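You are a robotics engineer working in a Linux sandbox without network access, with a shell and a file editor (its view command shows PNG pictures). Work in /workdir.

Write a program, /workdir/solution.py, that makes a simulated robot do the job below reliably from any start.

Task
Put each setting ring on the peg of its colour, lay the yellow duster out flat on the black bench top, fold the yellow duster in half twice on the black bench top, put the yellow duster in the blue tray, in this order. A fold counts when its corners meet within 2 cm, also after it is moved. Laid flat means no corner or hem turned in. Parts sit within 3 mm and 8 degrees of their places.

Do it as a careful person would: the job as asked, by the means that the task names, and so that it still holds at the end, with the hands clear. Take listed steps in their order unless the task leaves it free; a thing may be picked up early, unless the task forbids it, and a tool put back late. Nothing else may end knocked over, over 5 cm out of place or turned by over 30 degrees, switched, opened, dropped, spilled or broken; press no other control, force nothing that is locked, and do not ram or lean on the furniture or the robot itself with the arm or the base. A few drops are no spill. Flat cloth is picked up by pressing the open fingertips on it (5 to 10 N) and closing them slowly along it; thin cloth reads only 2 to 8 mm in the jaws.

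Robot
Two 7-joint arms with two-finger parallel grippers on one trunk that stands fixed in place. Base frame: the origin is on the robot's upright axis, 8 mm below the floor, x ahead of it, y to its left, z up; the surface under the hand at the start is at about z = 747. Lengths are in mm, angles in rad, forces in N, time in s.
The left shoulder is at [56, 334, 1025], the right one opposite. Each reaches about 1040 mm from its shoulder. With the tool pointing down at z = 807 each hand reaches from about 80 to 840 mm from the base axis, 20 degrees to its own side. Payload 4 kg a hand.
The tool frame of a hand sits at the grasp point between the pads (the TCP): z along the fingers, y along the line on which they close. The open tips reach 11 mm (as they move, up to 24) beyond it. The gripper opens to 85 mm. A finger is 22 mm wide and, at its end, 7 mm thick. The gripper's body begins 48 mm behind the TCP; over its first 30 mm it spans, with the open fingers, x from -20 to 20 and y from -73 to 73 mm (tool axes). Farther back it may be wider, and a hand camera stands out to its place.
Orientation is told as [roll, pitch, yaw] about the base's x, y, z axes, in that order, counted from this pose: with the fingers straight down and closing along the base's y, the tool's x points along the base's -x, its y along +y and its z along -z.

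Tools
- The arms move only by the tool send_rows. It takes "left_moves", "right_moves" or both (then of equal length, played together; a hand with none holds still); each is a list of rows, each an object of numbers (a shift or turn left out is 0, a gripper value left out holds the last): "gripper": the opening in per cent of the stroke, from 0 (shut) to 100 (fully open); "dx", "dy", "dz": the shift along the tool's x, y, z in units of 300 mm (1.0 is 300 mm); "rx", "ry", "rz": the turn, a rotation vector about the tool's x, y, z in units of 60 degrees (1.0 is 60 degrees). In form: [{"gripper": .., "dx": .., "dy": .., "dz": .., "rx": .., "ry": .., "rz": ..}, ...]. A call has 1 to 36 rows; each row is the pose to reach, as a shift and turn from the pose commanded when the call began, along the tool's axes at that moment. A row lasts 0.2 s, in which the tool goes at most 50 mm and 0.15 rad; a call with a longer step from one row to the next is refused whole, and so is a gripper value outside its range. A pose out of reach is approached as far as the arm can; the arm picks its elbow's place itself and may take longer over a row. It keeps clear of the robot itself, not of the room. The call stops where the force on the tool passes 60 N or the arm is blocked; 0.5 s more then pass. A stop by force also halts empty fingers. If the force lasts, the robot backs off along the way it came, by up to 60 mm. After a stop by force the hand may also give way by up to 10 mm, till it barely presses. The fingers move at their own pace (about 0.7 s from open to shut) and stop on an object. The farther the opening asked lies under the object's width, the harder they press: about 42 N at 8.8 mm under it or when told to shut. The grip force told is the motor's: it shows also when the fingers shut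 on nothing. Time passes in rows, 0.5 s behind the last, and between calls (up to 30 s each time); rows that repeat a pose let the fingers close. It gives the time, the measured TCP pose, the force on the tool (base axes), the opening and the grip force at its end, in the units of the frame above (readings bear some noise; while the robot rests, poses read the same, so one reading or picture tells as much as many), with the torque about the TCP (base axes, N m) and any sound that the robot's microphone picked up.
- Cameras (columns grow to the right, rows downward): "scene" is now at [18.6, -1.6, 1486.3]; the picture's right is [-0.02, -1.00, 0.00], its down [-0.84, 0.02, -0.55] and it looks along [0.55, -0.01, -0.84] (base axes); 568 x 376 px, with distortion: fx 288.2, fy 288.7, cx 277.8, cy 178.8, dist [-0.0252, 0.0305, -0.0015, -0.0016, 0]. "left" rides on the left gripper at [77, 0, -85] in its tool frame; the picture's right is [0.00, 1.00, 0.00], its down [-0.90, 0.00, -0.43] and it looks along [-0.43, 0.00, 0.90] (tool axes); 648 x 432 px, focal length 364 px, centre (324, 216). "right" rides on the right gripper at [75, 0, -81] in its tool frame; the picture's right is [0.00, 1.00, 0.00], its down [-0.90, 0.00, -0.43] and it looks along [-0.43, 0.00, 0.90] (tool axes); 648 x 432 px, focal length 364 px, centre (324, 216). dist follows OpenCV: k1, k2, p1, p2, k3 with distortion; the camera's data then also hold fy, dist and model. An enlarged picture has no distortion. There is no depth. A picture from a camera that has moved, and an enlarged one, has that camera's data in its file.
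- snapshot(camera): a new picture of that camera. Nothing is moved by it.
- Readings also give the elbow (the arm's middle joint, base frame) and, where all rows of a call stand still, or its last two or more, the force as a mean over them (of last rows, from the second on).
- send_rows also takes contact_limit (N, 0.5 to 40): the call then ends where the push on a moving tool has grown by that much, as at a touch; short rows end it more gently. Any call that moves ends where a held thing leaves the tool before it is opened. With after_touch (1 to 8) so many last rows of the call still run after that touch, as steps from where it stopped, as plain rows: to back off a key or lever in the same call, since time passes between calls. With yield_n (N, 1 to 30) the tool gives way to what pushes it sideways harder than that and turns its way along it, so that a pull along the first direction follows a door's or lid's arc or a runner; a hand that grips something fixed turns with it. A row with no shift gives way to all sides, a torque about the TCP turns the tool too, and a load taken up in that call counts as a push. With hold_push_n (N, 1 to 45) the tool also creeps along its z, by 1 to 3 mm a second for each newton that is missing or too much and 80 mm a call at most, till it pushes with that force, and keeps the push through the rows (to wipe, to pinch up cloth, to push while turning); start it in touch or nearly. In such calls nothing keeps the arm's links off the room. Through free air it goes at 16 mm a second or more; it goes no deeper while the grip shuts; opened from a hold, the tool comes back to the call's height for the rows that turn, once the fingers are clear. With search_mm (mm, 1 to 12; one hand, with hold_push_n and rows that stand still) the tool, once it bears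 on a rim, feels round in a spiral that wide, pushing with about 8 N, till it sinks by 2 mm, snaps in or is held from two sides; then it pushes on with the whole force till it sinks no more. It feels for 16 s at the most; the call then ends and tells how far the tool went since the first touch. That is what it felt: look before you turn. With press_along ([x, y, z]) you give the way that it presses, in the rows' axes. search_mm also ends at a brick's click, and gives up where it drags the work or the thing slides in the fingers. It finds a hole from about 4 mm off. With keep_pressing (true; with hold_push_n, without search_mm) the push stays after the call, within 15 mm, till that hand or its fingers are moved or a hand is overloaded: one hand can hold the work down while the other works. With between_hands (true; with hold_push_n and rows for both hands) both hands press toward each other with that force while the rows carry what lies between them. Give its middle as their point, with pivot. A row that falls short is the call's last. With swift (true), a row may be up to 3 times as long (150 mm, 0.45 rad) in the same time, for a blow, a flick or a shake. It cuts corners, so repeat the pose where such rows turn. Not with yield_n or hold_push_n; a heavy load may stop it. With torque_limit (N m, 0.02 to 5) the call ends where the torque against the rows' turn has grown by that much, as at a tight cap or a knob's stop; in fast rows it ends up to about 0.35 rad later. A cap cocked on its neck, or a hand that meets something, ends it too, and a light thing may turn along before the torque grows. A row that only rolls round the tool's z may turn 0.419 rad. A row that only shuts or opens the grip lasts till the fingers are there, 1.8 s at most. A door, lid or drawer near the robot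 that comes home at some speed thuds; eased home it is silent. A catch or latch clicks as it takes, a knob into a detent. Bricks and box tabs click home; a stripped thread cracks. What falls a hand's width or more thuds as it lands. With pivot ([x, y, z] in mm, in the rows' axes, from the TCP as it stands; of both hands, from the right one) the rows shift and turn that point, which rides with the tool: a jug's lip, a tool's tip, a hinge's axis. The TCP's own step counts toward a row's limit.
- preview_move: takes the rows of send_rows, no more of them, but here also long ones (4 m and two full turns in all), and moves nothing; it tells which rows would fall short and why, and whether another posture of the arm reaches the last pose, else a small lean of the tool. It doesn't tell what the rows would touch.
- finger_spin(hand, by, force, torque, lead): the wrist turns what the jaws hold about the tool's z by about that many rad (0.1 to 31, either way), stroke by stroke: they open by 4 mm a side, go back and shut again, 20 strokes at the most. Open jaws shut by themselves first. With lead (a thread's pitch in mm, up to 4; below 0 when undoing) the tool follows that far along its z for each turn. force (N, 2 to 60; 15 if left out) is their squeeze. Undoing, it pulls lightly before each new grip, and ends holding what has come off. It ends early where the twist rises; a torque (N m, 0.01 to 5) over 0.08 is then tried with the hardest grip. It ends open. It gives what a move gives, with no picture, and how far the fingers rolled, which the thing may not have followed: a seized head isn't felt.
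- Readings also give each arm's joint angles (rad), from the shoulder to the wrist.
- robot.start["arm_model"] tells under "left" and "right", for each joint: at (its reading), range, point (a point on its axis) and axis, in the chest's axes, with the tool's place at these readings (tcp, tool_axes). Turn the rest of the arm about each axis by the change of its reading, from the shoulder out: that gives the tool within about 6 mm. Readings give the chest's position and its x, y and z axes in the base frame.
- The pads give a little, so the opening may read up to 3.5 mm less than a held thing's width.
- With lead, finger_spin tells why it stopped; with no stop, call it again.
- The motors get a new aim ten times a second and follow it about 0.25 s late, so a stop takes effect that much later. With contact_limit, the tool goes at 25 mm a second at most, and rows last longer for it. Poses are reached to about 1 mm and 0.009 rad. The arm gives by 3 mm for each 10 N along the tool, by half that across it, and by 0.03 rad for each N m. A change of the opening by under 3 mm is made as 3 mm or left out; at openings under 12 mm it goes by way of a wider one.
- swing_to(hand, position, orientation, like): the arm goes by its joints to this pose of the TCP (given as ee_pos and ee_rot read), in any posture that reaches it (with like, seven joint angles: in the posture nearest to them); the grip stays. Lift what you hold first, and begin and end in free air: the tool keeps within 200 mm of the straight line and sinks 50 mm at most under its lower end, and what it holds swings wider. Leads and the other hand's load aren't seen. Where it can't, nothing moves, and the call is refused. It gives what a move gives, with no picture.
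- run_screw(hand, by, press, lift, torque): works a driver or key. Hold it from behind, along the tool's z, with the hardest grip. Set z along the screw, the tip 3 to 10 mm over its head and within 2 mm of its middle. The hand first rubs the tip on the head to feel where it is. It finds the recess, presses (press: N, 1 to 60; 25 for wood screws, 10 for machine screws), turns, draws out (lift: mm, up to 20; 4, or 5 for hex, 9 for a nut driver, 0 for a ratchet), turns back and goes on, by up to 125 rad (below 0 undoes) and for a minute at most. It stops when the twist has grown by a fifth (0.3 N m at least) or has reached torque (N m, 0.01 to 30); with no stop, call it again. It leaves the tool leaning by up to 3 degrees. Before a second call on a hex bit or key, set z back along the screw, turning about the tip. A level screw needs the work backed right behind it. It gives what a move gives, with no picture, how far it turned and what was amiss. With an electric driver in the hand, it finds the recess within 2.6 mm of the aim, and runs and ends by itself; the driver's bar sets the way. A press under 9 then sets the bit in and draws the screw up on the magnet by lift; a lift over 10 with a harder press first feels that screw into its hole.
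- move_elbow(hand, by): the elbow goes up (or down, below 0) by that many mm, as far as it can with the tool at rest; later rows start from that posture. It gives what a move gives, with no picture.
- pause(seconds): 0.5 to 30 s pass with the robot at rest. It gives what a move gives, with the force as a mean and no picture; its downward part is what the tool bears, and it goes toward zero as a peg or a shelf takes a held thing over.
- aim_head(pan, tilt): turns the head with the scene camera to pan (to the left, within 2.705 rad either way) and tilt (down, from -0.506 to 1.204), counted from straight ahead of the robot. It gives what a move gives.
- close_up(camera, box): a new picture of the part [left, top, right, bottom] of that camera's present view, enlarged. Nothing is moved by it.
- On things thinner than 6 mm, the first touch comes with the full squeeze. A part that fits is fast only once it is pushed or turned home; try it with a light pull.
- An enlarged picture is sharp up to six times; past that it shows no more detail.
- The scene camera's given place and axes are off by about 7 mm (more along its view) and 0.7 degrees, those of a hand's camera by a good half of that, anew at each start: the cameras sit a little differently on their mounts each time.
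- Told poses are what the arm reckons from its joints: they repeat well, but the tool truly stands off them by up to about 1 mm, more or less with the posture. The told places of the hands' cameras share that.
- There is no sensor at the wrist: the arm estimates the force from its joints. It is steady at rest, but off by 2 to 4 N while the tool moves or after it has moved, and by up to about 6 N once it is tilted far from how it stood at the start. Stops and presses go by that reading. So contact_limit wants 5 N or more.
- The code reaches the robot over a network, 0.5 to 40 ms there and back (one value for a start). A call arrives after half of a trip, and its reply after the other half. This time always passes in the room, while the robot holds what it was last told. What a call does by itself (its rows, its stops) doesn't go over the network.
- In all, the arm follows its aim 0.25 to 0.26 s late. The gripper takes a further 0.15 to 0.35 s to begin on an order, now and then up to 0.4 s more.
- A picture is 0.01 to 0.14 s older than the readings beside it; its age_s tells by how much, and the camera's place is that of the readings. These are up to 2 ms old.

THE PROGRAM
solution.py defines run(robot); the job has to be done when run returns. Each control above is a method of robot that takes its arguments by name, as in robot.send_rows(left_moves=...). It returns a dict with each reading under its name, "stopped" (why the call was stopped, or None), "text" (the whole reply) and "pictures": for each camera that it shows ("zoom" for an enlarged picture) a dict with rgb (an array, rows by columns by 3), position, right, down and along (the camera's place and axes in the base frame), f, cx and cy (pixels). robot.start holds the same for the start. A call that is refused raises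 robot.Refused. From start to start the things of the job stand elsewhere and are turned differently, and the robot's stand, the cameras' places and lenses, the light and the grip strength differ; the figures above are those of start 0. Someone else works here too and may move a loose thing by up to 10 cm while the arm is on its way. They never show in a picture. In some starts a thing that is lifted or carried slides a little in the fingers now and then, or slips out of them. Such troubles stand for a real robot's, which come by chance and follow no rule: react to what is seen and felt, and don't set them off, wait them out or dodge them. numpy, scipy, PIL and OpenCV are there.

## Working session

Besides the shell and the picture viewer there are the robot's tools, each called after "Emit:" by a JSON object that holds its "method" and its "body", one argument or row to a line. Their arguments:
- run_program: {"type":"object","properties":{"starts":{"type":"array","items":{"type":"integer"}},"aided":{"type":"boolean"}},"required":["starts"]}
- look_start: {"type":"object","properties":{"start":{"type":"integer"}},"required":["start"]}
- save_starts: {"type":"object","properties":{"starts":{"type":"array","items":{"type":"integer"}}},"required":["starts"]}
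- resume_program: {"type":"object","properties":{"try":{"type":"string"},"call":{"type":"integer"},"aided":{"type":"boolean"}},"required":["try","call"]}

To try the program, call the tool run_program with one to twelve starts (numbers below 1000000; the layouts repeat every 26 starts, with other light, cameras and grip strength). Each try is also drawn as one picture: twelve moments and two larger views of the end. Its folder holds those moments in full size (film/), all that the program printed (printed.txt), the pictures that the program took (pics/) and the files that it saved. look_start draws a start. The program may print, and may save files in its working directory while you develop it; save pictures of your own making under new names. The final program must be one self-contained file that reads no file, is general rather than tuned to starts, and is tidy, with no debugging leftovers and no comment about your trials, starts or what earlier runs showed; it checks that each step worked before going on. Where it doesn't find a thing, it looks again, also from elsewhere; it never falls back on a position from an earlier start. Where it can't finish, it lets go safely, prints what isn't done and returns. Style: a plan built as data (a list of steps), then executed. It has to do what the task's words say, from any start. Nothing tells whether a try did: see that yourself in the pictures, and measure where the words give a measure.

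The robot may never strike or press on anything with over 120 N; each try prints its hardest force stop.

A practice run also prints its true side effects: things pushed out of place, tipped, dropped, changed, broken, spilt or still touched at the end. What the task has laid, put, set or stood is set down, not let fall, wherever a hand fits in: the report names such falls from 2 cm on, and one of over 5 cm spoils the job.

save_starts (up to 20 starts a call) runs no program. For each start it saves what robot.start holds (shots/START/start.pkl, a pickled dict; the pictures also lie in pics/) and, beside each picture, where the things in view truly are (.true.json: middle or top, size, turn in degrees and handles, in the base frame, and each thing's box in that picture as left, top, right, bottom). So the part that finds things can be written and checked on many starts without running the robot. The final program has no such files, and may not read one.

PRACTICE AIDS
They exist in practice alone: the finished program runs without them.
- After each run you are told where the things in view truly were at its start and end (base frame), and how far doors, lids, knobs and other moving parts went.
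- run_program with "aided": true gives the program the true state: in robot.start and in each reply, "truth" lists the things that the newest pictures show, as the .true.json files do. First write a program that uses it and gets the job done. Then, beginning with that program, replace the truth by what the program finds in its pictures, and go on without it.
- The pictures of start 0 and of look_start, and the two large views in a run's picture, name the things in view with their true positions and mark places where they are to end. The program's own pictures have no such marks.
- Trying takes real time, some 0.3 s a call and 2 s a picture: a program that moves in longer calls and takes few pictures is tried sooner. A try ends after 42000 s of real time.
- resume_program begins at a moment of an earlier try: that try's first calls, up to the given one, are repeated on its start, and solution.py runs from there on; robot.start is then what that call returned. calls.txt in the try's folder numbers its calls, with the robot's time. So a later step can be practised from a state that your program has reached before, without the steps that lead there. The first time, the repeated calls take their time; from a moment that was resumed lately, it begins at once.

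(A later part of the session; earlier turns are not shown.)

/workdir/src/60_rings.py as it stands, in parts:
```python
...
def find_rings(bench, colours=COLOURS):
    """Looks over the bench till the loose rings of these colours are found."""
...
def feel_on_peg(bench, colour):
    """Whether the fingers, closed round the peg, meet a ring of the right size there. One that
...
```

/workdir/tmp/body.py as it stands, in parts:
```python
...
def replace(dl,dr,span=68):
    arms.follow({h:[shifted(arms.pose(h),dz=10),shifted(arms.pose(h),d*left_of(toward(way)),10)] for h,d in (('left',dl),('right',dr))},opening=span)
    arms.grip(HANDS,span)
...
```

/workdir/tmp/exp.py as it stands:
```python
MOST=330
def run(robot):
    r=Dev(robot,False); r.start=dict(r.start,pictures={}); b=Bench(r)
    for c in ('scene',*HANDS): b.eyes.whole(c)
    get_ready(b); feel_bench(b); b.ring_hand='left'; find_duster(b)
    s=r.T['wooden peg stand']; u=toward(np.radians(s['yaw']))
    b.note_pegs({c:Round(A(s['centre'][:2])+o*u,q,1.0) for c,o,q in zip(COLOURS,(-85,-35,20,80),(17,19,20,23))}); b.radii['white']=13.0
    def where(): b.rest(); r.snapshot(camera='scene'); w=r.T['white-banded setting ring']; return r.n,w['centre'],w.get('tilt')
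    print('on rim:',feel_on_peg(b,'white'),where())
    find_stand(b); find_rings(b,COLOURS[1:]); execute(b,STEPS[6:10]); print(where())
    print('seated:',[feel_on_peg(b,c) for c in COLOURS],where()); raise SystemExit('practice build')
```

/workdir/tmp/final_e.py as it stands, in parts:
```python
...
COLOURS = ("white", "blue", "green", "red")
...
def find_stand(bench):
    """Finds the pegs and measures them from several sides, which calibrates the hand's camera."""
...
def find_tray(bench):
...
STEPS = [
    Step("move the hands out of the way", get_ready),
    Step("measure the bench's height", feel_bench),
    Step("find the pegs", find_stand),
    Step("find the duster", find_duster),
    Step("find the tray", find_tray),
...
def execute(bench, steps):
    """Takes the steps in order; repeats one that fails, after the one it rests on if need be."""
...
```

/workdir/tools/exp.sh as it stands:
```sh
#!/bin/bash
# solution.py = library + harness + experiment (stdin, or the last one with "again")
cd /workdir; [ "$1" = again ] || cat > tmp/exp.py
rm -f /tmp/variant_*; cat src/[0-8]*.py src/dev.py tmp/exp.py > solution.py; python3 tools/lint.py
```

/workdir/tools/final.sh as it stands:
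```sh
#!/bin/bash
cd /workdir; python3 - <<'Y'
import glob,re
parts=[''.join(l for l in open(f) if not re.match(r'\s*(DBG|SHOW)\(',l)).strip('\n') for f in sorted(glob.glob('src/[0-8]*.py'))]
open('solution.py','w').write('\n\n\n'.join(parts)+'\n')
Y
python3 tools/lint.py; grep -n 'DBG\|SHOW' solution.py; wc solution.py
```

```bash
cd /workdir && cut -c1-220 runs/183_start331/log.txt | tail -13; python3 - <<'E'
s=open('tmp/exp.py').read()
s=s.replace("""    print('on rim:',feel_on_peg(b,'white'),where())
    find_stand(b); find_rings(b,COLOURS[1:]); execute(b,STEPS[6:10]); print(where())
""","""    find_stand(b); find_tray(b); find_rings(b,COLOURS[1:]); execute(b,STEPS[6:7]); print(where()); execute(b,STEPS[7:10]+STEPS[-1:]); print(where())
""").replace("MOST=330","MOST=420")
open('tmp/exp.py','w').write(s)
E
tools/exp.sh again
```

```text
#18 TRUE 0.24 [143, 180, 108, 145, 148, 249] [[674, 1, 739], [684, -142, 739], [820, -24, 739], [795, 82, 739]]
>> 19 send_ 16 3s t121.8 | l [818.2, 288.9, 829.4] y177 F[0.9, -0.1, 0.6] w42.4 e307 j0.0
>> 20 send_ 12 2s t124.8 | l [817.5, 289.2, 785.0] y177 F[1.9, 0.3, -0.4] w42.4 e309 j0.1
>> 21 send_ 1 1s t125.5 | l [817.5, 289.1, 785.0] y177 F[1.88, 0.17, -0.51] w42.4 e308 j0.1
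>> 22 send_ 1 0s t126.2 | l [817.5, 289.1, 785.0] y177 F[1.9, 0.1, -0.6] w42.4 e308 j0.1
>> 23 send_ 3 2s t128.4 | l [817.5, 289.0, 785.2] y177 F[2.01, 0.17, -0.5] w25.6 e308 j0.1
>> 24 send_ 1 1s t129.5 | l [817.5, 289.1, 785.2] y177 F[2.0, 0.16, -0.56] w41.6 e308 j0.1
>> 25 send_ 3 1s t130.6 | l [817.2, 288.8, 798.5] y177 F[-0.7, 0.1, -1.0] w41.6 e309 j0.1
>> 26 send_ 3 2s t133.0 | l [817.5, 289.7, 798.4] y177 F[-0.01, -0.16, 1.72] w22.0 e309 j0.1
>> 27 send_ 1 1s t134.3 | l [818.0, 289.2, 798.7] y177 F[1.76, -1.14, 0.64] w42.4 e308 j0.1
>> 28 send_ 3 1s t135.4 | l [817.1, 289.0, 785.2] y177 F[0.9, 0.7, 2.4] w42.4 e308 j0.1
>> 29 send_ 3 2s t137.6 | l [817.2, 288.9, 785.5] y177 F[0.54, 1.11, 2.87] w25.6 e308 j0.1
>> 30 send_ 3 1s t139.0 | l [817.0, 289.0, 809.5] y177 F[-0.2, -0.4, 1.5] w17.9 e308 j0.1 stopped in row 3 (left hand): the held thing left the tool; the commanded pose is now the measured one
```

Emit:
{"method": "resume_program", "body": {
  "try": "181_start331",
  "call": 48,
  "aided": true
}}

```text
start 331: the program crashed; ended at 832 s after 421 calls; force stops 0; side effects: none; picture: runs/184_start331/film.png
truly, at the start (base frame, mm): wooden peg stand middle [742.0, 303.0, 757.0], turned 170.0 degrees; white-banded setting ring middle [603.0, 168.0, 745.0], turned 58.0 degrees; blue-banded setting ring middle [608.0, 401.0, 745.0], turned -133.0 degrees; green-banded setting ring middle [433.0, 195.0, 745.0], turned -71.0 degrees; red-banded setting ring middle [552.0, 228.0, 745.0], turned -30.0 degrees; yellow duster middle [770.0, -43.0, 758.0], its own corners [[674.0, 1.0, 739.0], [684.0, -142.0, 739.0], [820.0, -24.0, 739.0], [795.0, 82.0, 739.0]], 24% lying open; black bench top top [673.0, -39.0, 738.0], turned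 -85.0 degrees; tray top [646.0, -402.0, 742.0], turned -108.0 degrees; blue tray middle [646.0, -402.0, 751.0], turned -108.0 degrees
truly, at the end (base frame, mm): wooden peg stand middle [743.0, 303.0, 757.0], turned 170.0 degrees; white-banded setting ring middle [814.0, 287.0, 769.0], turned 85.0 degrees; blue-banded setting ring middle [778.0, 297.0, 763.0], turned -143.0 degrees; green-banded setting ring middle [570.0, 173.0, 754.0], turned -163.0 degrees; red-banded setting ring middle [552.0, 228.0, 745.0], turned -30.0 degrees; yellow duster middle [770.0, -43.0, 758.0], its own corners [[674.0, 1.0, 739.0], [684.0, -142.0, 739.0], [820.0, -24.0, 739.0], [795.0, 82.0, 739.0]], 24% lying open; black bench top top [673.0, -39.0, 738.0], turned -85.0 degrees; tray top [646.0, -402.0, 742.0], turned -108.0 degrees; brass thumb nut middle [362.0, 710.0, 746.0], turned -85.0 degrees; blue tray middle [646.0, -402.0, 751.0], turned -108.0 degrees; orange rubber stop middle [496.0, 673.0, 747.0], turned -85.0 degrees
All steps are done.
(54, [814.0, 287.0, 769.0], 90)
# 76 Could not put the green ring on its peg this time: stopped in row 9 (left hand): the held thing left the tool; the commanded pose is now the measured one
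# 202 Could not put the green ring on its peg this time: no loose green ring was found
# 342 Could not put the green ring on its peg this time: no loose green ring was found
dev guard
```

```bash
cd /workdir; cut -c1-200 runs/184_start331/log.txt | grep -v snapshot | sed -n 22,75p; ls runs/184_start331 runs/184_start331/pics | head -40
```

```text
>> 32 send_ 13 2s t138.3 | l [329.7, 400.4, 1029.5] y180 F[-0.3, -0.5, 0.1] w0.0 e338 j0.2
>> 33 close_up {'camera': 'scene', 'box': [297, 92, 443, 188]}
>> 34 send_ 1 0s t139.1 | r [331.7, -401.0, 1026.8] y-180 F[0.38, -0.22, -0.68] w0.0 e-333 j0.3
>> 35 send_ 10 1s t141.6 | r [621.1, -398.0, 1108.1] y173 F[1.5, 0.5, -0.6] w0.0 e-350 j0.0
>> 37 send_ 10 1s t144.2 | r [328.6, -399.3, 1029.8] y180 F[1.6, 0.1, -1.1] w0.0 e-332 j0.3
>> 38 close_up {'camera': 'scene', 'box': [110, 93, 256, 190]}
>> 39 close_up {'camera': 'scene', 'box': [57, 147, 270, 288]}
#39 STEP put the white ring on its peg
>> 40 send_ 1 1s t146.8 | l [330.2, 400.2, 1029.4] y-180 F[1.62, -0.52, -0.16] w85.2 e338 j0.2
>> 41 send_ 13 2s t150.0 | l [739.9, 302.6, 912.5] y178 F[0.7, -1.4, 1.4] w85.2 e288 j0.1
#42 stand [220.9  66.3] [215.2  62. ] [ 1.1 -0.3]
>> 43 send_ 6 1s t152.7 | l [816.4, 288.5, 830.3] y177 F[2.7, -0.5, 1.4] w42.4 e284 j0.2
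>> 44 send_ 12 1s t155.6 | l [816.5, 288.7, 784.2] y177 F[0.8, 0.1, 0.3] w42.4 e285 j0.2
>> 45 send_ 1 0s t156.3 | l [816.5, 288.7, 784.7] y177 F[0.85, 0.17, 0.18] w42.4 e285 j0.2
>> 46 send_ 1 0s t157.0 | l [816.6, 288.7, 784.7] y177 F[0.8, 0.2, 0.2] w42.4 e285 j0.2
>> 47 send_ 3 1s t159.2 | l [816.3, 288.6, 783.8] y177 F[0.67, 1.36, -0.08] w25.6 e285 j0.2
>> 48 send_ 1 1s t160.3 | l [816.4, 288.6, 783.9] y177 F[0.56, 1.77, -0.47] w41.6 e285 j0.2
>> 49 send_ 3 1s t161.4 | l [816.4, 288.3, 798.4] y177 F[-0.4, 0.0, 0.6] w41.6 e285 j0.2
>> 50 send_ 3 1s t163.1 | l [816.5, 288.7, 800.2] y177 F[-0.07, -0.37, 2.98] w19.6 e285 j0.2 stopped in row 3 (left hand): the held thing left the tool; the commanded pose is now the measured one
>> 51 send_ 1 1s t164.2 | l [816.3, 288.7, 799.9] y177 F[0.73, -0.74, 1.62] w42.4 e285 j0.2
>> 52 send_ 3 1s t165.3 | l [816.6, 288.1, 844.9] y177 F[0.4, -1.7, 1.0] w42.4 e285 j0.2
>> 53 send_ 15 2s t168.9 | l [329.4, 400.9, 1029.7] y180 F[-0.8, 0.0, -0.2] w42.4 e337 j0.2
#54 STEP put the blue ring on its peg
>> 55 send_ 10 2s t171.7 | l [601.5, 400.2, 859.2] y-173 F[-0.5, -0.8, -0.5] w46.4 e326 j0.2
>> 57 send_ 4 1s t173.3 | l [602.5, 401.4, 794.6] y-173 F[-0.2, 0.1, 0.5] w46.4 e334 j0.2
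#58 blue ([607.3, 400.9], 14.73, 0.98) (0.2, 3.27, 3.1)
>> 59 send_ 6 1s t175.3 | l [603.6, 400.4, 764.6] y-173 F[-0.4, -0.7, 0.6] w46.4 e338 j0.3
>> 60 send_ 3 1s t177.0 | l [603.5, 400.4, 764.6] y-173 F[-0.33, -0.75, 0.67] w29.6 e339 j0.3
#61 width 29.6 [-0.1 -0.2] -0.06 0.94
>> 62 send_ 12 3s t180.0 | l [749.0, 297.8, 813.4] y177 F[0.1, -1.1, -0.3] w29.6 e283 j0.1
#63 held [-0.8 -0.1] -0.43 0.88 disc [ 0.5 -0.1] 0.75 0.94
>> 64 send_ 2 1s t181.2 | l [772.2, 297.2, 812.4] y177 F[0.0, -1.4, -1.3] w29.6 e286 j0.1
>> 65 send_ 12 3s t184.1 | l [772.8, 297.1, 782.9] y177 F[-0.8, -0.4, -1.4] w29.6 e285 j0.1
#65 slide [ 0.3 -0.3  0.3]
>> 66 send_ 1 1s t185.2 | l [772.8, 297.1, 783.0] y177 F[-0.74, -0.45, -0.97] w39.6 e285 j0.1
>> 67 send_ 3 1s t186.3 | l [772.8, 298.0, 828.2] y177 F[1.4, 0.0, 0.4] w39.6 e287 j0.1
#68 STEP put the green ring on its peg
>> 69 send_ 12 2s t189.6 | l [429.1, 196.0, 859.7] y160 F[1.2, 0.0, 0.5] w47.6 e260 j0.1
>> 71 send_ 4 1s t191.2 | l [431.1, 196.1, 793.9] y160 F[0.6, -1.3, -1.7] w47.6 e242 j0.2
#72 green ([431.9, 194.8], 15.77, 4.55, 'green') (0.1, 2.79, 3.11)
>> 73 send_ 6 1s t193.2 | l [429.8, 195.1, 763.4] y160 F[1.1, 0.0, 1.3] w47.6 e240 j0.2
>> 74 send_ 3 1s t195.1 | l [429.5, 195.2, 763.9] y160 F[0.56, 0.3, 1.49] w31.6 e240 j0.2
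#75 width 31.6 [-0.3 -0.7] -0.06 0.88
>> 76 send_ 17 2s t197.6 | l [613.9, 160.5, 810.1] y168 F[0.0, 1.1, -1.8] w21.6 e212 j0.1 stopped in row 9 (left hand): the held thing left the tool; the commanded pose is now the measured one
#76 SETBACK stopped in row 9 (left hand): the held thing left the tool; the commanded pose is now the measured one
>> 77 send_ 13 2s t200.8 | l [329.3, 400.0, 1029.8] y180 F[0.6, -0.4, 1.4] w21.6 e339 j0.2
#77 STEP put the green ring on its peg
>> 78 send_ 1 1s t202.5 | l [329.5, 399.8, 1029.7] y180 F[0.62, -0.37, 1.28] w84.8 e339 j0.2
>> 79 send_ 13 2s t205.7 | l [740.8, 303.9, 911.8] y178 F[0.9, -0.2, 0.7] w84.8 e284 j0.1
#80 stand [220.5  66.2] [215.2  62. ] [ 1.  -0.1]
>> 81 send_ 13 2s t209.2 | l [329.9, 400.8, 1028.5] y180 F[0.8, -0.1, -1.0] w84.8 e339 j0.2
>> 82 close_up {'camera': 'scene', 'box': [110, 93, 256, 190]}
>> 83 close_up {'camera': 'scene', 'box': [57, 147, 270, 288]}
>> 84 close_up {'camera': 'scene', 'box': [203, 92, 350, 189]}
runs/184_start331:
calls.txt
film
film.png
log.txt
pics
printed.txt
shapes.pkl
solution.py
v018.png

runs/184_start331/pics:
064_scene.json
064_scene.png
065_left.json
065_left.png
066_right.json
066_right.png
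070_scene.json
070_scene.png
071_scene.json
071_scene.png
083_scene.json
083_scene.png
084_zoom.json
084_zoom.png
085_zoom.json
085_zoom.png
086_zoom.json
086_zoom.png
088_left.json
088_left.png
091_left.json
091_left.png
093_left.json
093_left.png
095_left.json
095_left.png
098_left.json
098_left.png
```

```bash
cd /workdir && grep -n '^#' runs/184_start331/log.txt | cut -c1-220; cat src/50_bench.py
```

```text
19:#18 TRUE 0.24 [143, 180, 108, 145, 148, 249] [[674, 1, 739], [684, -142, 739], [820, -24, 739], [795, 82, 739]]
41:#39 STEP put the white ring on its peg
45:#42 stand [220.9  66.3] [215.2  62. ] [ 1.1 -0.3]
58:#54 STEP put the blue ring on its peg
63:#58 blue ([607.3, 400.9], 14.73, 0.98) (0.2, 3.27, 3.1)
67:#61 width 29.6 [-0.1 -0.2] -0.06 0.94
70:#63 held [-0.8 -0.1] -0.43 0.88 disc [ 0.5 -0.1] 0.75 0.94
73:#65 slide [ 0.3 -0.3  0.3]
77:#68 STEP put the green ring on its peg
82:#72 green ([431.9, 194.8], 15.77, 4.55, 'green') (0.1, 2.79, 3.11)
86:#75 width 31.6 [-0.3 -0.7] -0.06 0.88
88:#76 SETBACK stopped in row 9 (left hand): the held thing left the tool; the commanded pose is now the measured one
90:#77 STEP put the green ring on its peg
94:#80 stand [220.5  66.2] [215.2  62. ] [ 1.  -0.1]
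146:#131 stray [569.4 177.6] [34.1 32.7] 128.94 [569.6 177.6] [565.1 177.2] [569.4 182.4]
166:#150 stray [569.2 177.1] [33.2 32.4] 129.44 [569.6 173.8] [564.9 177.1] [569.2 182.3]
179:#162 stray [568.9 178.1] [35.  32.9] 128.69 [569.3 174.3] [564.4 178.1] [568.9 183. ]
220:#202 SETBACK no loose green ring was found
221:#202 STEP put the green ring on its peg
225:#205 stand [220.6  66.3] [215.2  62. ] [ 0.7 -0.1]
277:#256 stray [569.4 177.7] [33.8 32.8] 128.82 [569.4 177.7] [566.  177.1] [569.6 182.8]
312:#290 stray [568.6 177. ] [33.3 32.7] 129.75 [569.7 173.9] [565.3 177. ] [568.6 183. ]
325:#302 stray [569.4 177.3] [36.4 33.1] 129.09 [569.9 172.9] [565.1 177.3] [569.4 183.1]
366:#342 SETBACK no loose green ring was found
367:#342 STEP put the green ring on its peg
371:#345 stand [220.6  66.1] [215.2  62. ] [ 1.  -0.2]
423:#396 stray [569.3 177.5] [33.4 32.6] 129.0 [569.5 177.5] [565.2 177.1] [569.3 182.6]
# ---------------------------------------------------------------------------------------------
# The workplace
# ---------------------------------------------------------------------------------------------

REST = {"left": pose((330, 400), 1030, np.pi), "right": pose((330, -400), 1030, np.pi)}
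REST_JOINTS = {"left": [-0.25, 0.15, 0, 1.9, 0, 1.1, 0], "right": [0.25, 0.15, 0, 1.9, 0, 1.1, 0]}
DISTRICTS = [(x, y) for y in (340, 0, -340) for x in (740, 440)]
STAND_VIEWS = [(0, 0, 0, 290), (1.5, -50, 0, 240), (0, -20, 60, 240), (0, -20, -60, 240), (-1.5, -50, 0, 240),
               (0, -100, 0, 300), (1.5, 0, -60, 300), (-1.5, 0, 60, 300)]
CLEAR_HEIGHT = 115.0


class Bench:
    """The robot at its bench, and what it has found out so far."""

    def __init__(self, robot):
        self.arms = Arms(robot)
        self.eyes = Eyes(robot, self.arms)
        self.z = USUAL_BENCH_HEIGHT
        self.overview = None
        self.front = None
        self.edges = []
        self.outlines = {}
        self.pegs = {}
        self.rings = {}
        self.radii = {}
        self.seated = set()
        self.landmarks = []
        self.ring_hand = None
        self.head = None
        self.duster_side = None
        self.crease = None
        self.misses = 0
        self.pattings = 0
        self.put_back = None

    def level(self, height):
        """The TCP's z at which the shut fingertips are that high over the bench."""
        return self.z + TIP + height

    def others(self, *names):
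        return [outline for name, outline in self.outlines.items() if name not in names]

    def onto_bench(self, points):
        """How far the nearest of the points lies behind the front edge."""
        point, inward = self.front
        return float(((np.reshape(points, (-1, 2)) - point) @ inward).min())

    def room(self, *ignored):
        """A function that tells how far points are from things and from the bench's edges."""
        free = np.ones((300, 300), np.uint8)
        for outline in self.others(*ignored):
            cv2.fillPoly(free, [np.int32(np.round(outline / 5 + [0, 150]))], 0)
        far = 5 * np.float32(ndimage.distance_transform_edt(free) - ndimage.distance_transform_edt(1 - free))

        def room_at(points, edges=True):
            room = read_off(far, points / 5 + [0, 150])
            inside = np.min([(points - point) @ inward for point, inward in self.edges], axis=0)
            return np.minimum(room, 18 + 0.6 * inside) if edges else room

        return room_at

    def aim(self, pan, tilt):
        if self.head != (pan, tilt):
            self.arms.call("aim_head", pan=pan, tilt=tilt)
            self.head = pan, tilt

    def go(self, targets, height=CLEAR_HEIGHT, **options):
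        """Takes hands to poses by way of a height that clears what stands on the bench."""
        def raised(p):
            return shifted(p, dz=max(0.0, self.level(height) - p[2]))

        self.arms.follow({h: [raised(self.arms.pose(h)), raised(p), p]
                          for h, p in targets.items()}, **options)

    def rest(self):
        """Takes both hands out of the way, with the elbows up and the wrists unwound."""
        away = {h: REST[h] for h in HANDS if dist(self.arms.position(h), REST[h][:3]) > 20}
        if away:
            try:
                self.go(away)
            except Setback:
                self.disentangle(away)
        for hand in HANDS:
            if np.abs(np.array(self.arms.state[hand + "_joint angles"])[[2, 4, 6]]).max() > 0.9:
                self.unwind(hand)

    def disentangle(self, targets):
        """Takes arms that are in each other's way back one by one, feeling their way at first."""
        for hand in sorted(targets, key=lambda h: self.arms.position(h)[1] * SHOULDER[h][1]):
            with contextlib.suppress(Setback):
                self.arms.move(hand, 0.7 * self.arms.pose(hand) + 0.3 * targets[hand], contact_limit=15)
            self.unwind(hand)

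    def unwind(self, hand):
        self.arms.call("swing_to", hand=hand, position=REST[hand][:3].tolist(),
                       orientation=[0, 0, float(np.pi)], like=REST_JOINTS[hand])

    def look_down(self, hand, xy, distance, spin=0.0):
        """Points a hand's camera at a place, from as nearly the wanted side as the arm can."""
        seat, sight = self.eyes.seat(hand)
        choices = []
        for lean, turn in itertools.product(np.arange(-0.3, 0.8, 0.15), (0, -0.5, 0.5, -1.2, 1.2, 2.4)):
            p = pose(xy, self.z, easy_yaw(hand, xy) + spin + turn,
                     lean * unit(SHOULDER[hand] - xy))
            p[:3] -= axes_of(p) @ (seat + distance * sight)
            p[2] = max(p[2], self.level(CLEAR_HEIGHT - 15))
            margin = min(ease(hand, p), self.arms.wall_room(p), 45)
            choices.append((margin - 8 * abs(lean - 0.2) - 8 * abs(turn), p))
        self.go({hand: max(choices, key=lambda c: c[0])[1]})
        return self.eyes.whole(hand)

    def search(self, near=None):
        """Pictures of the bench, part by part: by the head first, then by the hands."""
        districts = sorted(map(np.array, DISTRICTS), key=lambda d: 0 if near is None else dist(d, near))
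        self.rest()
        for xy in districts:
            yield self.eyes.close("scene", xy, self.z, 240), xy
        for xy in districts:
            yield self.look_down(nearer_hand(xy), xy, 420), xy
            self.rest()

    def note_pegs(self, pegs):
        self.pegs = pegs
        ends = [pegs[COLOURS[0]], pegs[COLOURS[-1]]]
        along = unit(ends[1].xy - ends[0].xy)
        half = max(peg.radius for peg in pegs.values()) + 9
        self.outlines["stand"] = hull_of([end.xy + s * (end.radius + 6) * along + t * half * left_of(along)
                                          for end, s in zip(ends, (-1, 1)) for t in (-1, 1)])


def get_ready(bench):
    for hand in HANDS:
        bench.unwind(hand)
    bench.aim(*HEAD_AIM)
    bench.overview = bench.eyes.whole("scene")
    calibrate_head(bench)


def feel_bench(bench):
    """Measures the bench's height by touching it, with each hand, where it is bare."""
    plan = Plan(bench.eyes.whole("scene"), (550, 0), 450, bench.z, 0.5)
    shade = plan.value / np.median(plan.value)
    bare = (plan.saturation < 0.3) & (shade < 1.5) & (shade > 0.6)
    room = ndimage.distance_transform_edt(bare).astype(np.float32) / plan.scale
    arms, heights = bench.arms, []
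    for hand in HANDS:
        side = np.sign(SHOULDER[hand][1])
        spots = np.array([[(x, side * y) for x in range(400, 600, 25) for y in range(0, 350, 25)
                           if bench.onto_bench((x, y)) > 80]], float)
        xy = spots[0, plan.sample(room, spots).argmax()]
        over = pose(xy, bench.level(35), easy_yaw(hand, xy))
        bench.go({hand: over}, opening=0)
        if not arms.move(hand, shifted(over, dz=-80), step=4, contact_limit=6):
            raise Setback("the bench was not felt")
        arms.grip([hand], *[0] * 5, hold_push_n=6)
        heights.append(arms.position(hand)[2] - TIP)
        bench.rest()
    bench.z = np.mean(heights) if np.ptp(heights) < 3 else min(heights)


def middle_of(discs):
    return np.mean([disc.xy for disc in discs.values()], axis=0)


def find_stand(bench):
    """Finds the pegs and measures them from several sides, which calibrates the hand's camera."""
    z = bench.z + BLOCK_HEIGHT
    for view, xy in bench.search():
        discs = peg_discs(Plan(view, xy, 300, z))
        if len(discs) >= 2:
            break
    else:
        raise Setback("the peg stand was not found")
    bench.rest()
    from_head = Plan(bench.eyes.close("scene", middle_of(discs), z, 170), middle_of(discs), 190, z, 2)
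    middle = middle_of({**discs, **peg_discs(from_head)})
    hand = bench.ring_hand = nearer_hand(middle)
    out, sightings, radii = unit(middle - SHOULDER[hand]), [], {}
    for count, (spin, ahead, aside, distance) in enumerate(STAND_VIEWS, 1):
        view = bench.look_down(hand, middle + ahead * out + aside * left_of(out), distance, spin)
        discs = peg_discs(Plan(view, middle, 180, z, 2))
        sightings += [(view, COLOURS.index(c), view.pixels(d.xy, z)) for c, d in discs.items()]
        radii.update({c: d.radius for c, d in discs.items()})
        if len(discs) == len(COLOURS):
            middle = middle_of(discs)
        if count >= 5 and len(radii) == len(COLOURS) and len(sightings) >= 12:
            break
    else:
        raise Setback("the pegs were not seen well enough")

    def misfit(pegs):
        return [view.ground(pixel, z) - pegs[2 * i:2 * i + 2] for view, i, pixel in sightings]

    pegs = bench.eyes.calibrate(hand, misfit, np.tile(middle, len(COLOURS)))
    if np.percentile(np.abs(misfit(pegs)), 90) > 1.5:
        raise Setback("the pictures of the pegs disagree")
    bench.note_pegs({c: Round(pegs[2 * i:2 * i + 2], radii[c], 1.0) for i, c in enumerate(COLOURS)})
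    bench.landmarks = [(from_head.view, from_head.view.pixels(d.xy, z), bench.pegs[c].xy, z)
                       for c, d in peg_discs(from_head).items()]
    calibrate_head(bench)


def follow_stand(bench):
    """Looks down on the stand, and moves the pegs' places along with it if it has been moved."""
    hand, z = bench.ring_hand, bench.z + BLOCK_HEIGHT
    bench.arms.grip([hand], STROKE)
    for distance in (290, 450, 290):
        old = box_round(bench.outlines["stand"])
        middle, sides = old.mean(axis=0), length_and_width(old)
        view = bench.look_down(hand, middle + 25 * unit(SHOULDER[hand] - middle), distance)
        for new in tops_of(Plan(view, middle, 260, z), "warm", BLOCK_HEIGHT, 4000):
            DBG('stand', np.linalg.norm(length_and_width(new), axis=1), np.linalg.norm(sides, axis=1), new.mean(axis=0) - middle)
            misfit = dist(np.linalg.norm(sides, axis=1) + 5, np.linalg.norm(length_and_width(new), axis=1))
            if misfit > 22:
                continue
            turn = wrap(2 * (heading(length_and_width(new)[0]) - heading(sides[0]))) / 2
            if dist(new.mean(axis=0), middle) < 4 + misfit / 2 and abs(turn) < 0.05:
                return view
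            axes = np.array([toward(turn), left_of(toward(turn))])
            bench.note_pegs({colour: peg._replace(xy=new.mean(axis=0) + (peg.xy - middle) @ axes)
                             for colour, peg in bench.pegs.items()})
    return view


def calibrate_head(bench):
    """Fits the head's camera to the things that the hand's camera has measured as well."""
    def misfit(_):
        return [view.ground(pixel, z) - xy for view, pixel, xy, z in bench.landmarks]

    if bench.landmarks:
        bench.eyes.calibrate("scene", misfit)
    plan = Plan(bench.overview, (500, 0), 850, bench.z, 0.6)
    bench.front = front_edge(plan)
    bench.edges = [bench.front, side_edge(plan, bench.front, 1), side_edge(plan, bench.front, -1)]
    point, inward = bench.edges[-1]
    bench.arms.wall = point - 30 * inward, inward


def find_tray(bench):
    z = bench.z + TRAY_HEIGHT
    for view, xy in bench.search(near=np.mean(bench.outlines.get("tray", [(600, -400)]), axis=0)):
        trays = tops_of(Plan(view, xy, 400, z, 0.6), "blue", TRAY_HEIGHT, 15000)
        for _ in range(2 if trays else 0):
            middle = trays[0].mean(axis=0)
            hand = nearer_hand(middle)
            bench.arms.grip([hand], 0)
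            view = bench.look_down(hand, middle + 45 * unit(SHOULDER[hand] - middle), 480)
            trays = tops_of(Plan(view, middle, 320, z), "blue", TRAY_HEIGHT, 15000)
            if not trays:
                break
            if dist(trays[0].mean(axis=0), middle) < 35:
                bench.outlines["tray"] = trays[0]
                return
    raise Setback("the blue tray was not found")
```

View /workdir/runs/184_start331/film.png

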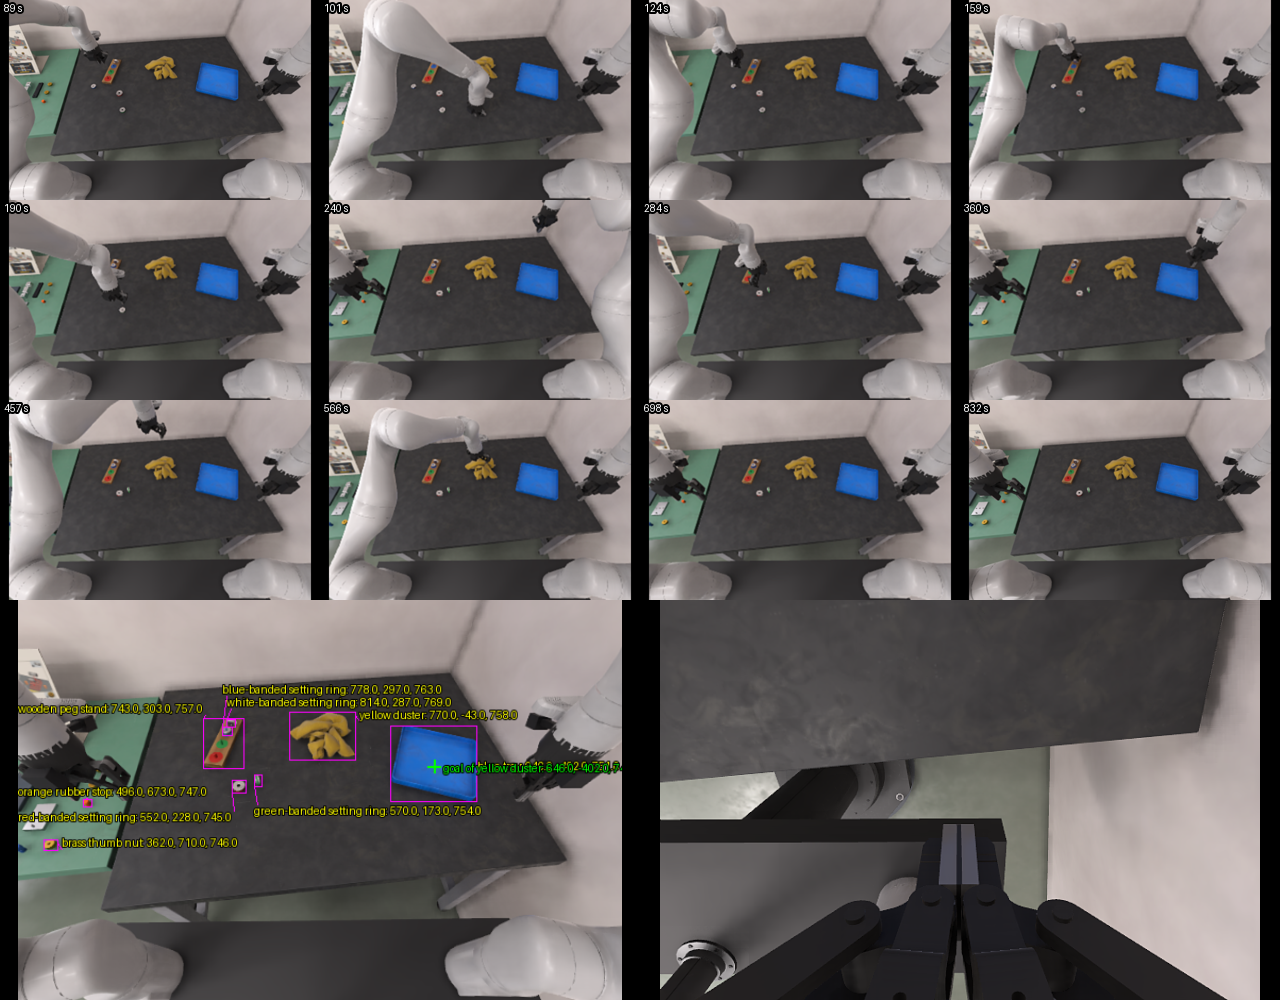

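```bash
cd /workdir && tools/final.sh && awk 'length>110' solution.py | wc -l; cp solution.py tmp/final_f.py; cut -c1-160 runs/184_start331/log.txt | sed -n 138,148p; ls runs/184_start331/pics | grep png | tr '\n' ' ' | cut -c1-1500; grep -n "def pale" -A12 src/40_finding.py
```

```text
 2038 11465 95578 solution.py
0
>> 124 close_up {'camera': 'scene', 'box': [171, 146, 383, 287]}
>> 125 send_ 1 1s t281.3 | l [331.6, 401.2, 1029.9] y180 F[-1.39, -1.55, 1.53] w84.8 e333 j0.3
>> 126 send_ 11 2s t284.1 | l [564.6, 197.0, 861.4] y-111 F[-1.2, 0.4, 0.4] w84.8 e248 j-1.3
>> 127 snapshot {'camera': 'left'}
>> 128 send_ 24 3s t289.5 | l [552.0, 157.8, 861.2] y77 F[-1.0, -0.9, -0.3] w84.8 e342 j1.0
>> 129 snapshot {'camera': 'left'}
>> 130 send_ 13 2s t292.6 | l [575.9, 172.6, 861.8] y163 F[-1.1, 1.1, -2.0] w84.8 e293 j-0.1
>> 131 snapshot {'camera': 'left'}
#131 stray [569.4 177.6] [34.1 32.7] 128.94 [569.6 177.6] [565.1 177.2] [569.4 182.4]
>> 132 send_ 11 2s t295.4 | l [330.2, 399.1, 1031.6] y-180 F[0.0, 0.8, 0.8] w84.8 e330 j0.2
>> 133 close_up {'camera': 'scene', 'box': [297, 92, 443, 188]}
064_scene.png 065_left.png 066_right.png 070_scene.png 071_scene.png 083_scene.png 084_zoom.png 085_zoom.png 086_zoom.png 088_left.png 091_left.png 093_left.png 095_left.png 098_left.png 101_zoom.png 105_right.png 107_zoom.png 108_zoom.png 112_left.png 126_scene.png 128_left.png 130_left.png 133_left.png 136_left.png 141_left.png 144_left.png 146_left.png 149_left.png 155_left.png 157_zoom.png 158_zoom.png 159_zoom.png 160_zoom.png 161_zoom.png 162_zoom.png 165_left.png 168_left.png 172_left.png 175_left.png 179_right.png 182_right.png 185_left.png 188_left.png 190_left.png 192_zoom.png 193_zoom.png 197_left.png 199_left.png 201_left.png 203_zoom.png 204_zoom.png 208_left.png 210_left.png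 212_left.png 214_zoom.png 215_zoom.png 217_left.png 221_left.png 224_left.png 228_left.png 231_left.png 233_left.png 236_left.png 242_left.png 244_left.png 246_left.png 249_right.png 253_right.png 257_left.png 259_left.png 263_left.png 265_zoom.png 266_zoom.png 267_zoom.png 268_zoom.png 269_zoom.png 270_zoom.png 272_left.png 275_left.png 279_left.png 282_left.png 285_right.png 289_right.png 293_left.png 295_zoom.png 296_zoom.png 297_zoom.png 298_zoom.png 299_zoom.png 300_zoom.png 302_left.png 305_left.png 309_left.png 312_left.png 315_right.png 318_right.png 322_left.png 324_left.png 326_left.png 328_zoom.png 329_zoom.png 332_left.png 334_left.png 337_left.png 339_zoom.png 340_zoom.png 343_left.png 345_left.png 347_left.png 349_zoom.png 350_zoom.png 352_left.png 356_left.png 360_left.png 362
29:def pale(plan, share=0.0):
30-    """What is colourless, clearly brighter than the bench about it, and has at least that share
31-    of the greatest brightness near it."""
32-    dim = cv2.GaussianBlur(plan.rgb.min(axis=2), (0, 0), 0.8)
33-    bench = ndimage.grey_opening(dim, size=int(48 * plan.scale))
34-    least = np.maximum(np.minimum(1.3 * bench + 8, bench + 50),
35-                       share * ndimage.maximum_filter(dim, size=int(24 * plan.scale)))
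36-    return (dim > least) & (plan.saturation < 0.2) & plan.seen
37-
38-
39-def peg_discs(plan):
40-    """The coloured discs round the pegs' feet, by colour."""
41-    wood, discs = plan.coloured("warm"), {}
```

```bash
cd /workdir && export PYTHONPATH=$PYTHONPATH:tools:. && python3 - <<'E'
import cv2,numpy as np
ims=[cv2.resize(cv2.imread(f'runs/184_start331/pics/{n}_left.png')[116:316,204:444],None,fx=2,fy=2) for n in (197,199,201)]
cv2.imwrite('tmp/m.png',np.hstack(ims))
E
cat runs/184_start331/pics/197_left.json; cat src/30_views.py | sed -n 1,140p
```

```text
{"position": [693.2, 27.7, 943.6], "right": [0.7592, -0.582, 0.2914], "down": [-0.6496, -0.6492, 0.3957], "along": [-0.0412, -0.4897, -0.8709], "f": 364.2, "cx": 324.0, "cy": 216.0, "age_s": 0.047}# ---------------------------------------------------------------------------------------------
# Pictures
# ---------------------------------------------------------------------------------------------

def read_off(image, at):
    return cv2.remap(image, np.float32(at), None, cv2.INTER_LINEAR, None, cv2.BORDER_REPLICATE)


class View:
    """A white-balanced picture and where it was taken from. `error` is the camera's
    misplacement (a shift and a turn) in the axes `mount` of what carries it, `opening` that of the
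    fingers which show in the picture."""

    def __init__(self, picture, mount, error, opening=np.inf):
        self.told_place = np.array(picture["position"], float)
        self.told_axes = np.column_stack([picture[k] for k in ("right", "down", "along")])
        self.mount, self.error, self.opening = mount, error, opening
        self.lens = np.array([[picture["f"], 0, picture["cx"] - 0.5],
                              [0, picture.get("fy", picture["f"]), picture["cy"] - 0.5],
                              [0, 0, 1]])
        rgb = np.ascontiguousarray(picture["rgb"])
        if "dist" in picture:
            rgb = cv2.undistort(rgb, self.lens, np.array(picture["dist"], float))
        cast = self.colour_cast(rgb)
        self.rgb = np.float32(np.minimum(rgb / cast, 255 / cast.max()))

    def colour_cast(self, rgb):
        """The tint that the colourless bench top has in this picture."""
        rows, columns = np.mgrid[:rgb.shape[0]:3, :rgb.shape[1]:3]
        rays = np.dstack([columns, rows, np.ones_like(rows)]) @ np.linalg.inv(self.lens).T @ self.axes.T
        reach = (USUAL_BENCH_HEIGHT - self.place[2]) / np.minimum(rays[..., 2:], -0.01)
        on_bench = (np.abs(self.place[:2] + reach * rays[..., :2] - (660, -50)) < (340, 450)).all(axis=2)
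        samples = cv2.blur(np.float32(rgb), (3, 3))[::3, ::3][on_bench]
        grey = samples[samples.min(axis=1) > 0.7 * samples.max(axis=1) + 3]
        return np.median(grey / grey.mean(axis=1, keepdims=True), axis=0) if len(grey) > 200 else np.ones(3)

    @property
    def place(self):
        return self.told_place + self.mount @ self.error[:3]

    @property
    def axes(self):
        return Rotation.from_rotvec(self.mount @ self.error[3:]).as_matrix() @ self.told_axes

    def pixels(self, xy, z):
        xy = np.asarray(xy, float)
        points = np.concatenate([xy, np.full((*xy.shape[:-1], 1), z)], axis=-1)
        seen = (points - self.place) @ self.axes @ self.lens.T
        return seen[..., :2] / np.maximum(seen[..., 2:], 1.0)

    def ground(self, pixel, z):
        ray = self.axes @ np.linalg.solve(self.lens, [pixel[0], pixel[1], 1.0])
        return (self.place + ray * (z - self.place[2]) / ray[2])[:2]

    def lifted(self, xy, z, other_z):
        """Where a thing taken to be at xy, z is if its height is other_z."""
        return self.ground(self.pixels(xy, z), other_z)


def has_hue(hue, colour):
    return np.abs((hue - HUES[colour][0] + 180) % 360 - 180) < HUES[colour][1]


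class Plan:
    """A view redrawn as a map of the level z: columns run along x, rows along y."""

    def __init__(self, view, middle, half, z, scale=1.0):
        self.view, self.z, self.scale = view, z, scale
        self.origin = np.asarray(middle, float)[:2] - half
        steps = np.arange(int(2 * half * scale) + 1) / scale
        self.grid = np.stack(np.meshgrid(steps, steps), axis=-1) + self.origin
        at = view.pixels(self.grid, z)
        self.seen = ((at > 1) & (at < np.array(view.rgb.shape[1::-1]) - 2)).all(axis=2)
        self.rgb = read_off(view.rgb, at)
        smooth = cv2.GaussianBlur(self.rgb, (0, 0), 0.8)
        self.hue, self.saturation, self.value = cv2.split(cv2.cvtColor(smooth, cv2.COLOR_RGB2HSV))

    def cells(self, xy):
        return (np.asarray(xy, float) - self.origin) * self.scale

    def coloured(self, colour):
        vivid = (self.saturation > HUES[colour][2]) & (self.value > 22)
        return has_hue(self.hue, colour) & vivid & self.seen

    def behind_fingers(self):
        aside, below = np.moveaxis(self.view.pixels(self.grid, self.z) - self.view.lens[:2, 2], -1, 0)
        return (below > 35) & (np.abs(aside) > 1.3 * self.view.opening - 5)

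    def disc(self, across):
        size = 2 * int(across * self.scale / 2) + 1
        return cv2.getStructuringElement(cv2.MORPH_ELLIPSE, (size, size))

    def shaped(self, mask, operation, across):
        return cv2.morphologyEx(mask.astype(np.uint8), operation, self.disc(across)) > 0

    def inside(self, polygon):
        mask = np.zeros(self.seen.shape, np.uint8)
        return cv2.fillPoly(mask, [np.round(self.cells(polygon)).astype(np.int32)], 1) > 0

    def area(self, mask):
        return mask.sum() / self.scale ** 2

    def patches(self, mask, least):
        """The connected parts of a mask that cover `least` mm² or more, the largest first."""
        _, labels, stats, _ = cv2.connectedComponentsWithStats(mask.astype(np.uint8))
        areas = stats[:, cv2.CC_STAT_AREA] / self.scale ** 2
        return [labels == i for i in np.argsort(-areas) if i and areas[i] >= least]

    def sample(self, image, xy):
        return read_off(image, self.cells(xy))


class Eyes:
    """Takes pictures, and learns how each camera truly sits."""

    def __init__(self, robot, arms):
        self.robot, self.arms = robot, arms
        self.errors = {camera: np.zeros(6) for camera in ("scene", *HANDS)}
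        self.last = {}
        for camera, picture in robot.start["pictures"].items():
            self.keep(camera, picture)

    def mount(self, camera):
        if camera == "scene":
            return np.zeros(3), np.eye(3)
        return self.arms.position(camera), self.arms.axes(camera)

    def keep(self, camera, picture):
        origin, mount = self.mount(camera)
        opening = self.arms.width(camera) if camera in HANDS else np.inf
        self.last[camera] = origin, View(picture, mount, self.errors[camera], opening)
        return self.last[camera][1]

    def whole(self, camera):
        return self.keep(camera, self.robot.snapshot(camera=camera)["pictures"][camera])

    def close(self, camera, xy, z, half):
        """An enlarged view of everything within `half` mm of a point."""
        (origin, mount), (then, view) = self.mount(camera), self.last[camera]
        rim = np.array([[*p, z] for p in circle(xy, half)])
```

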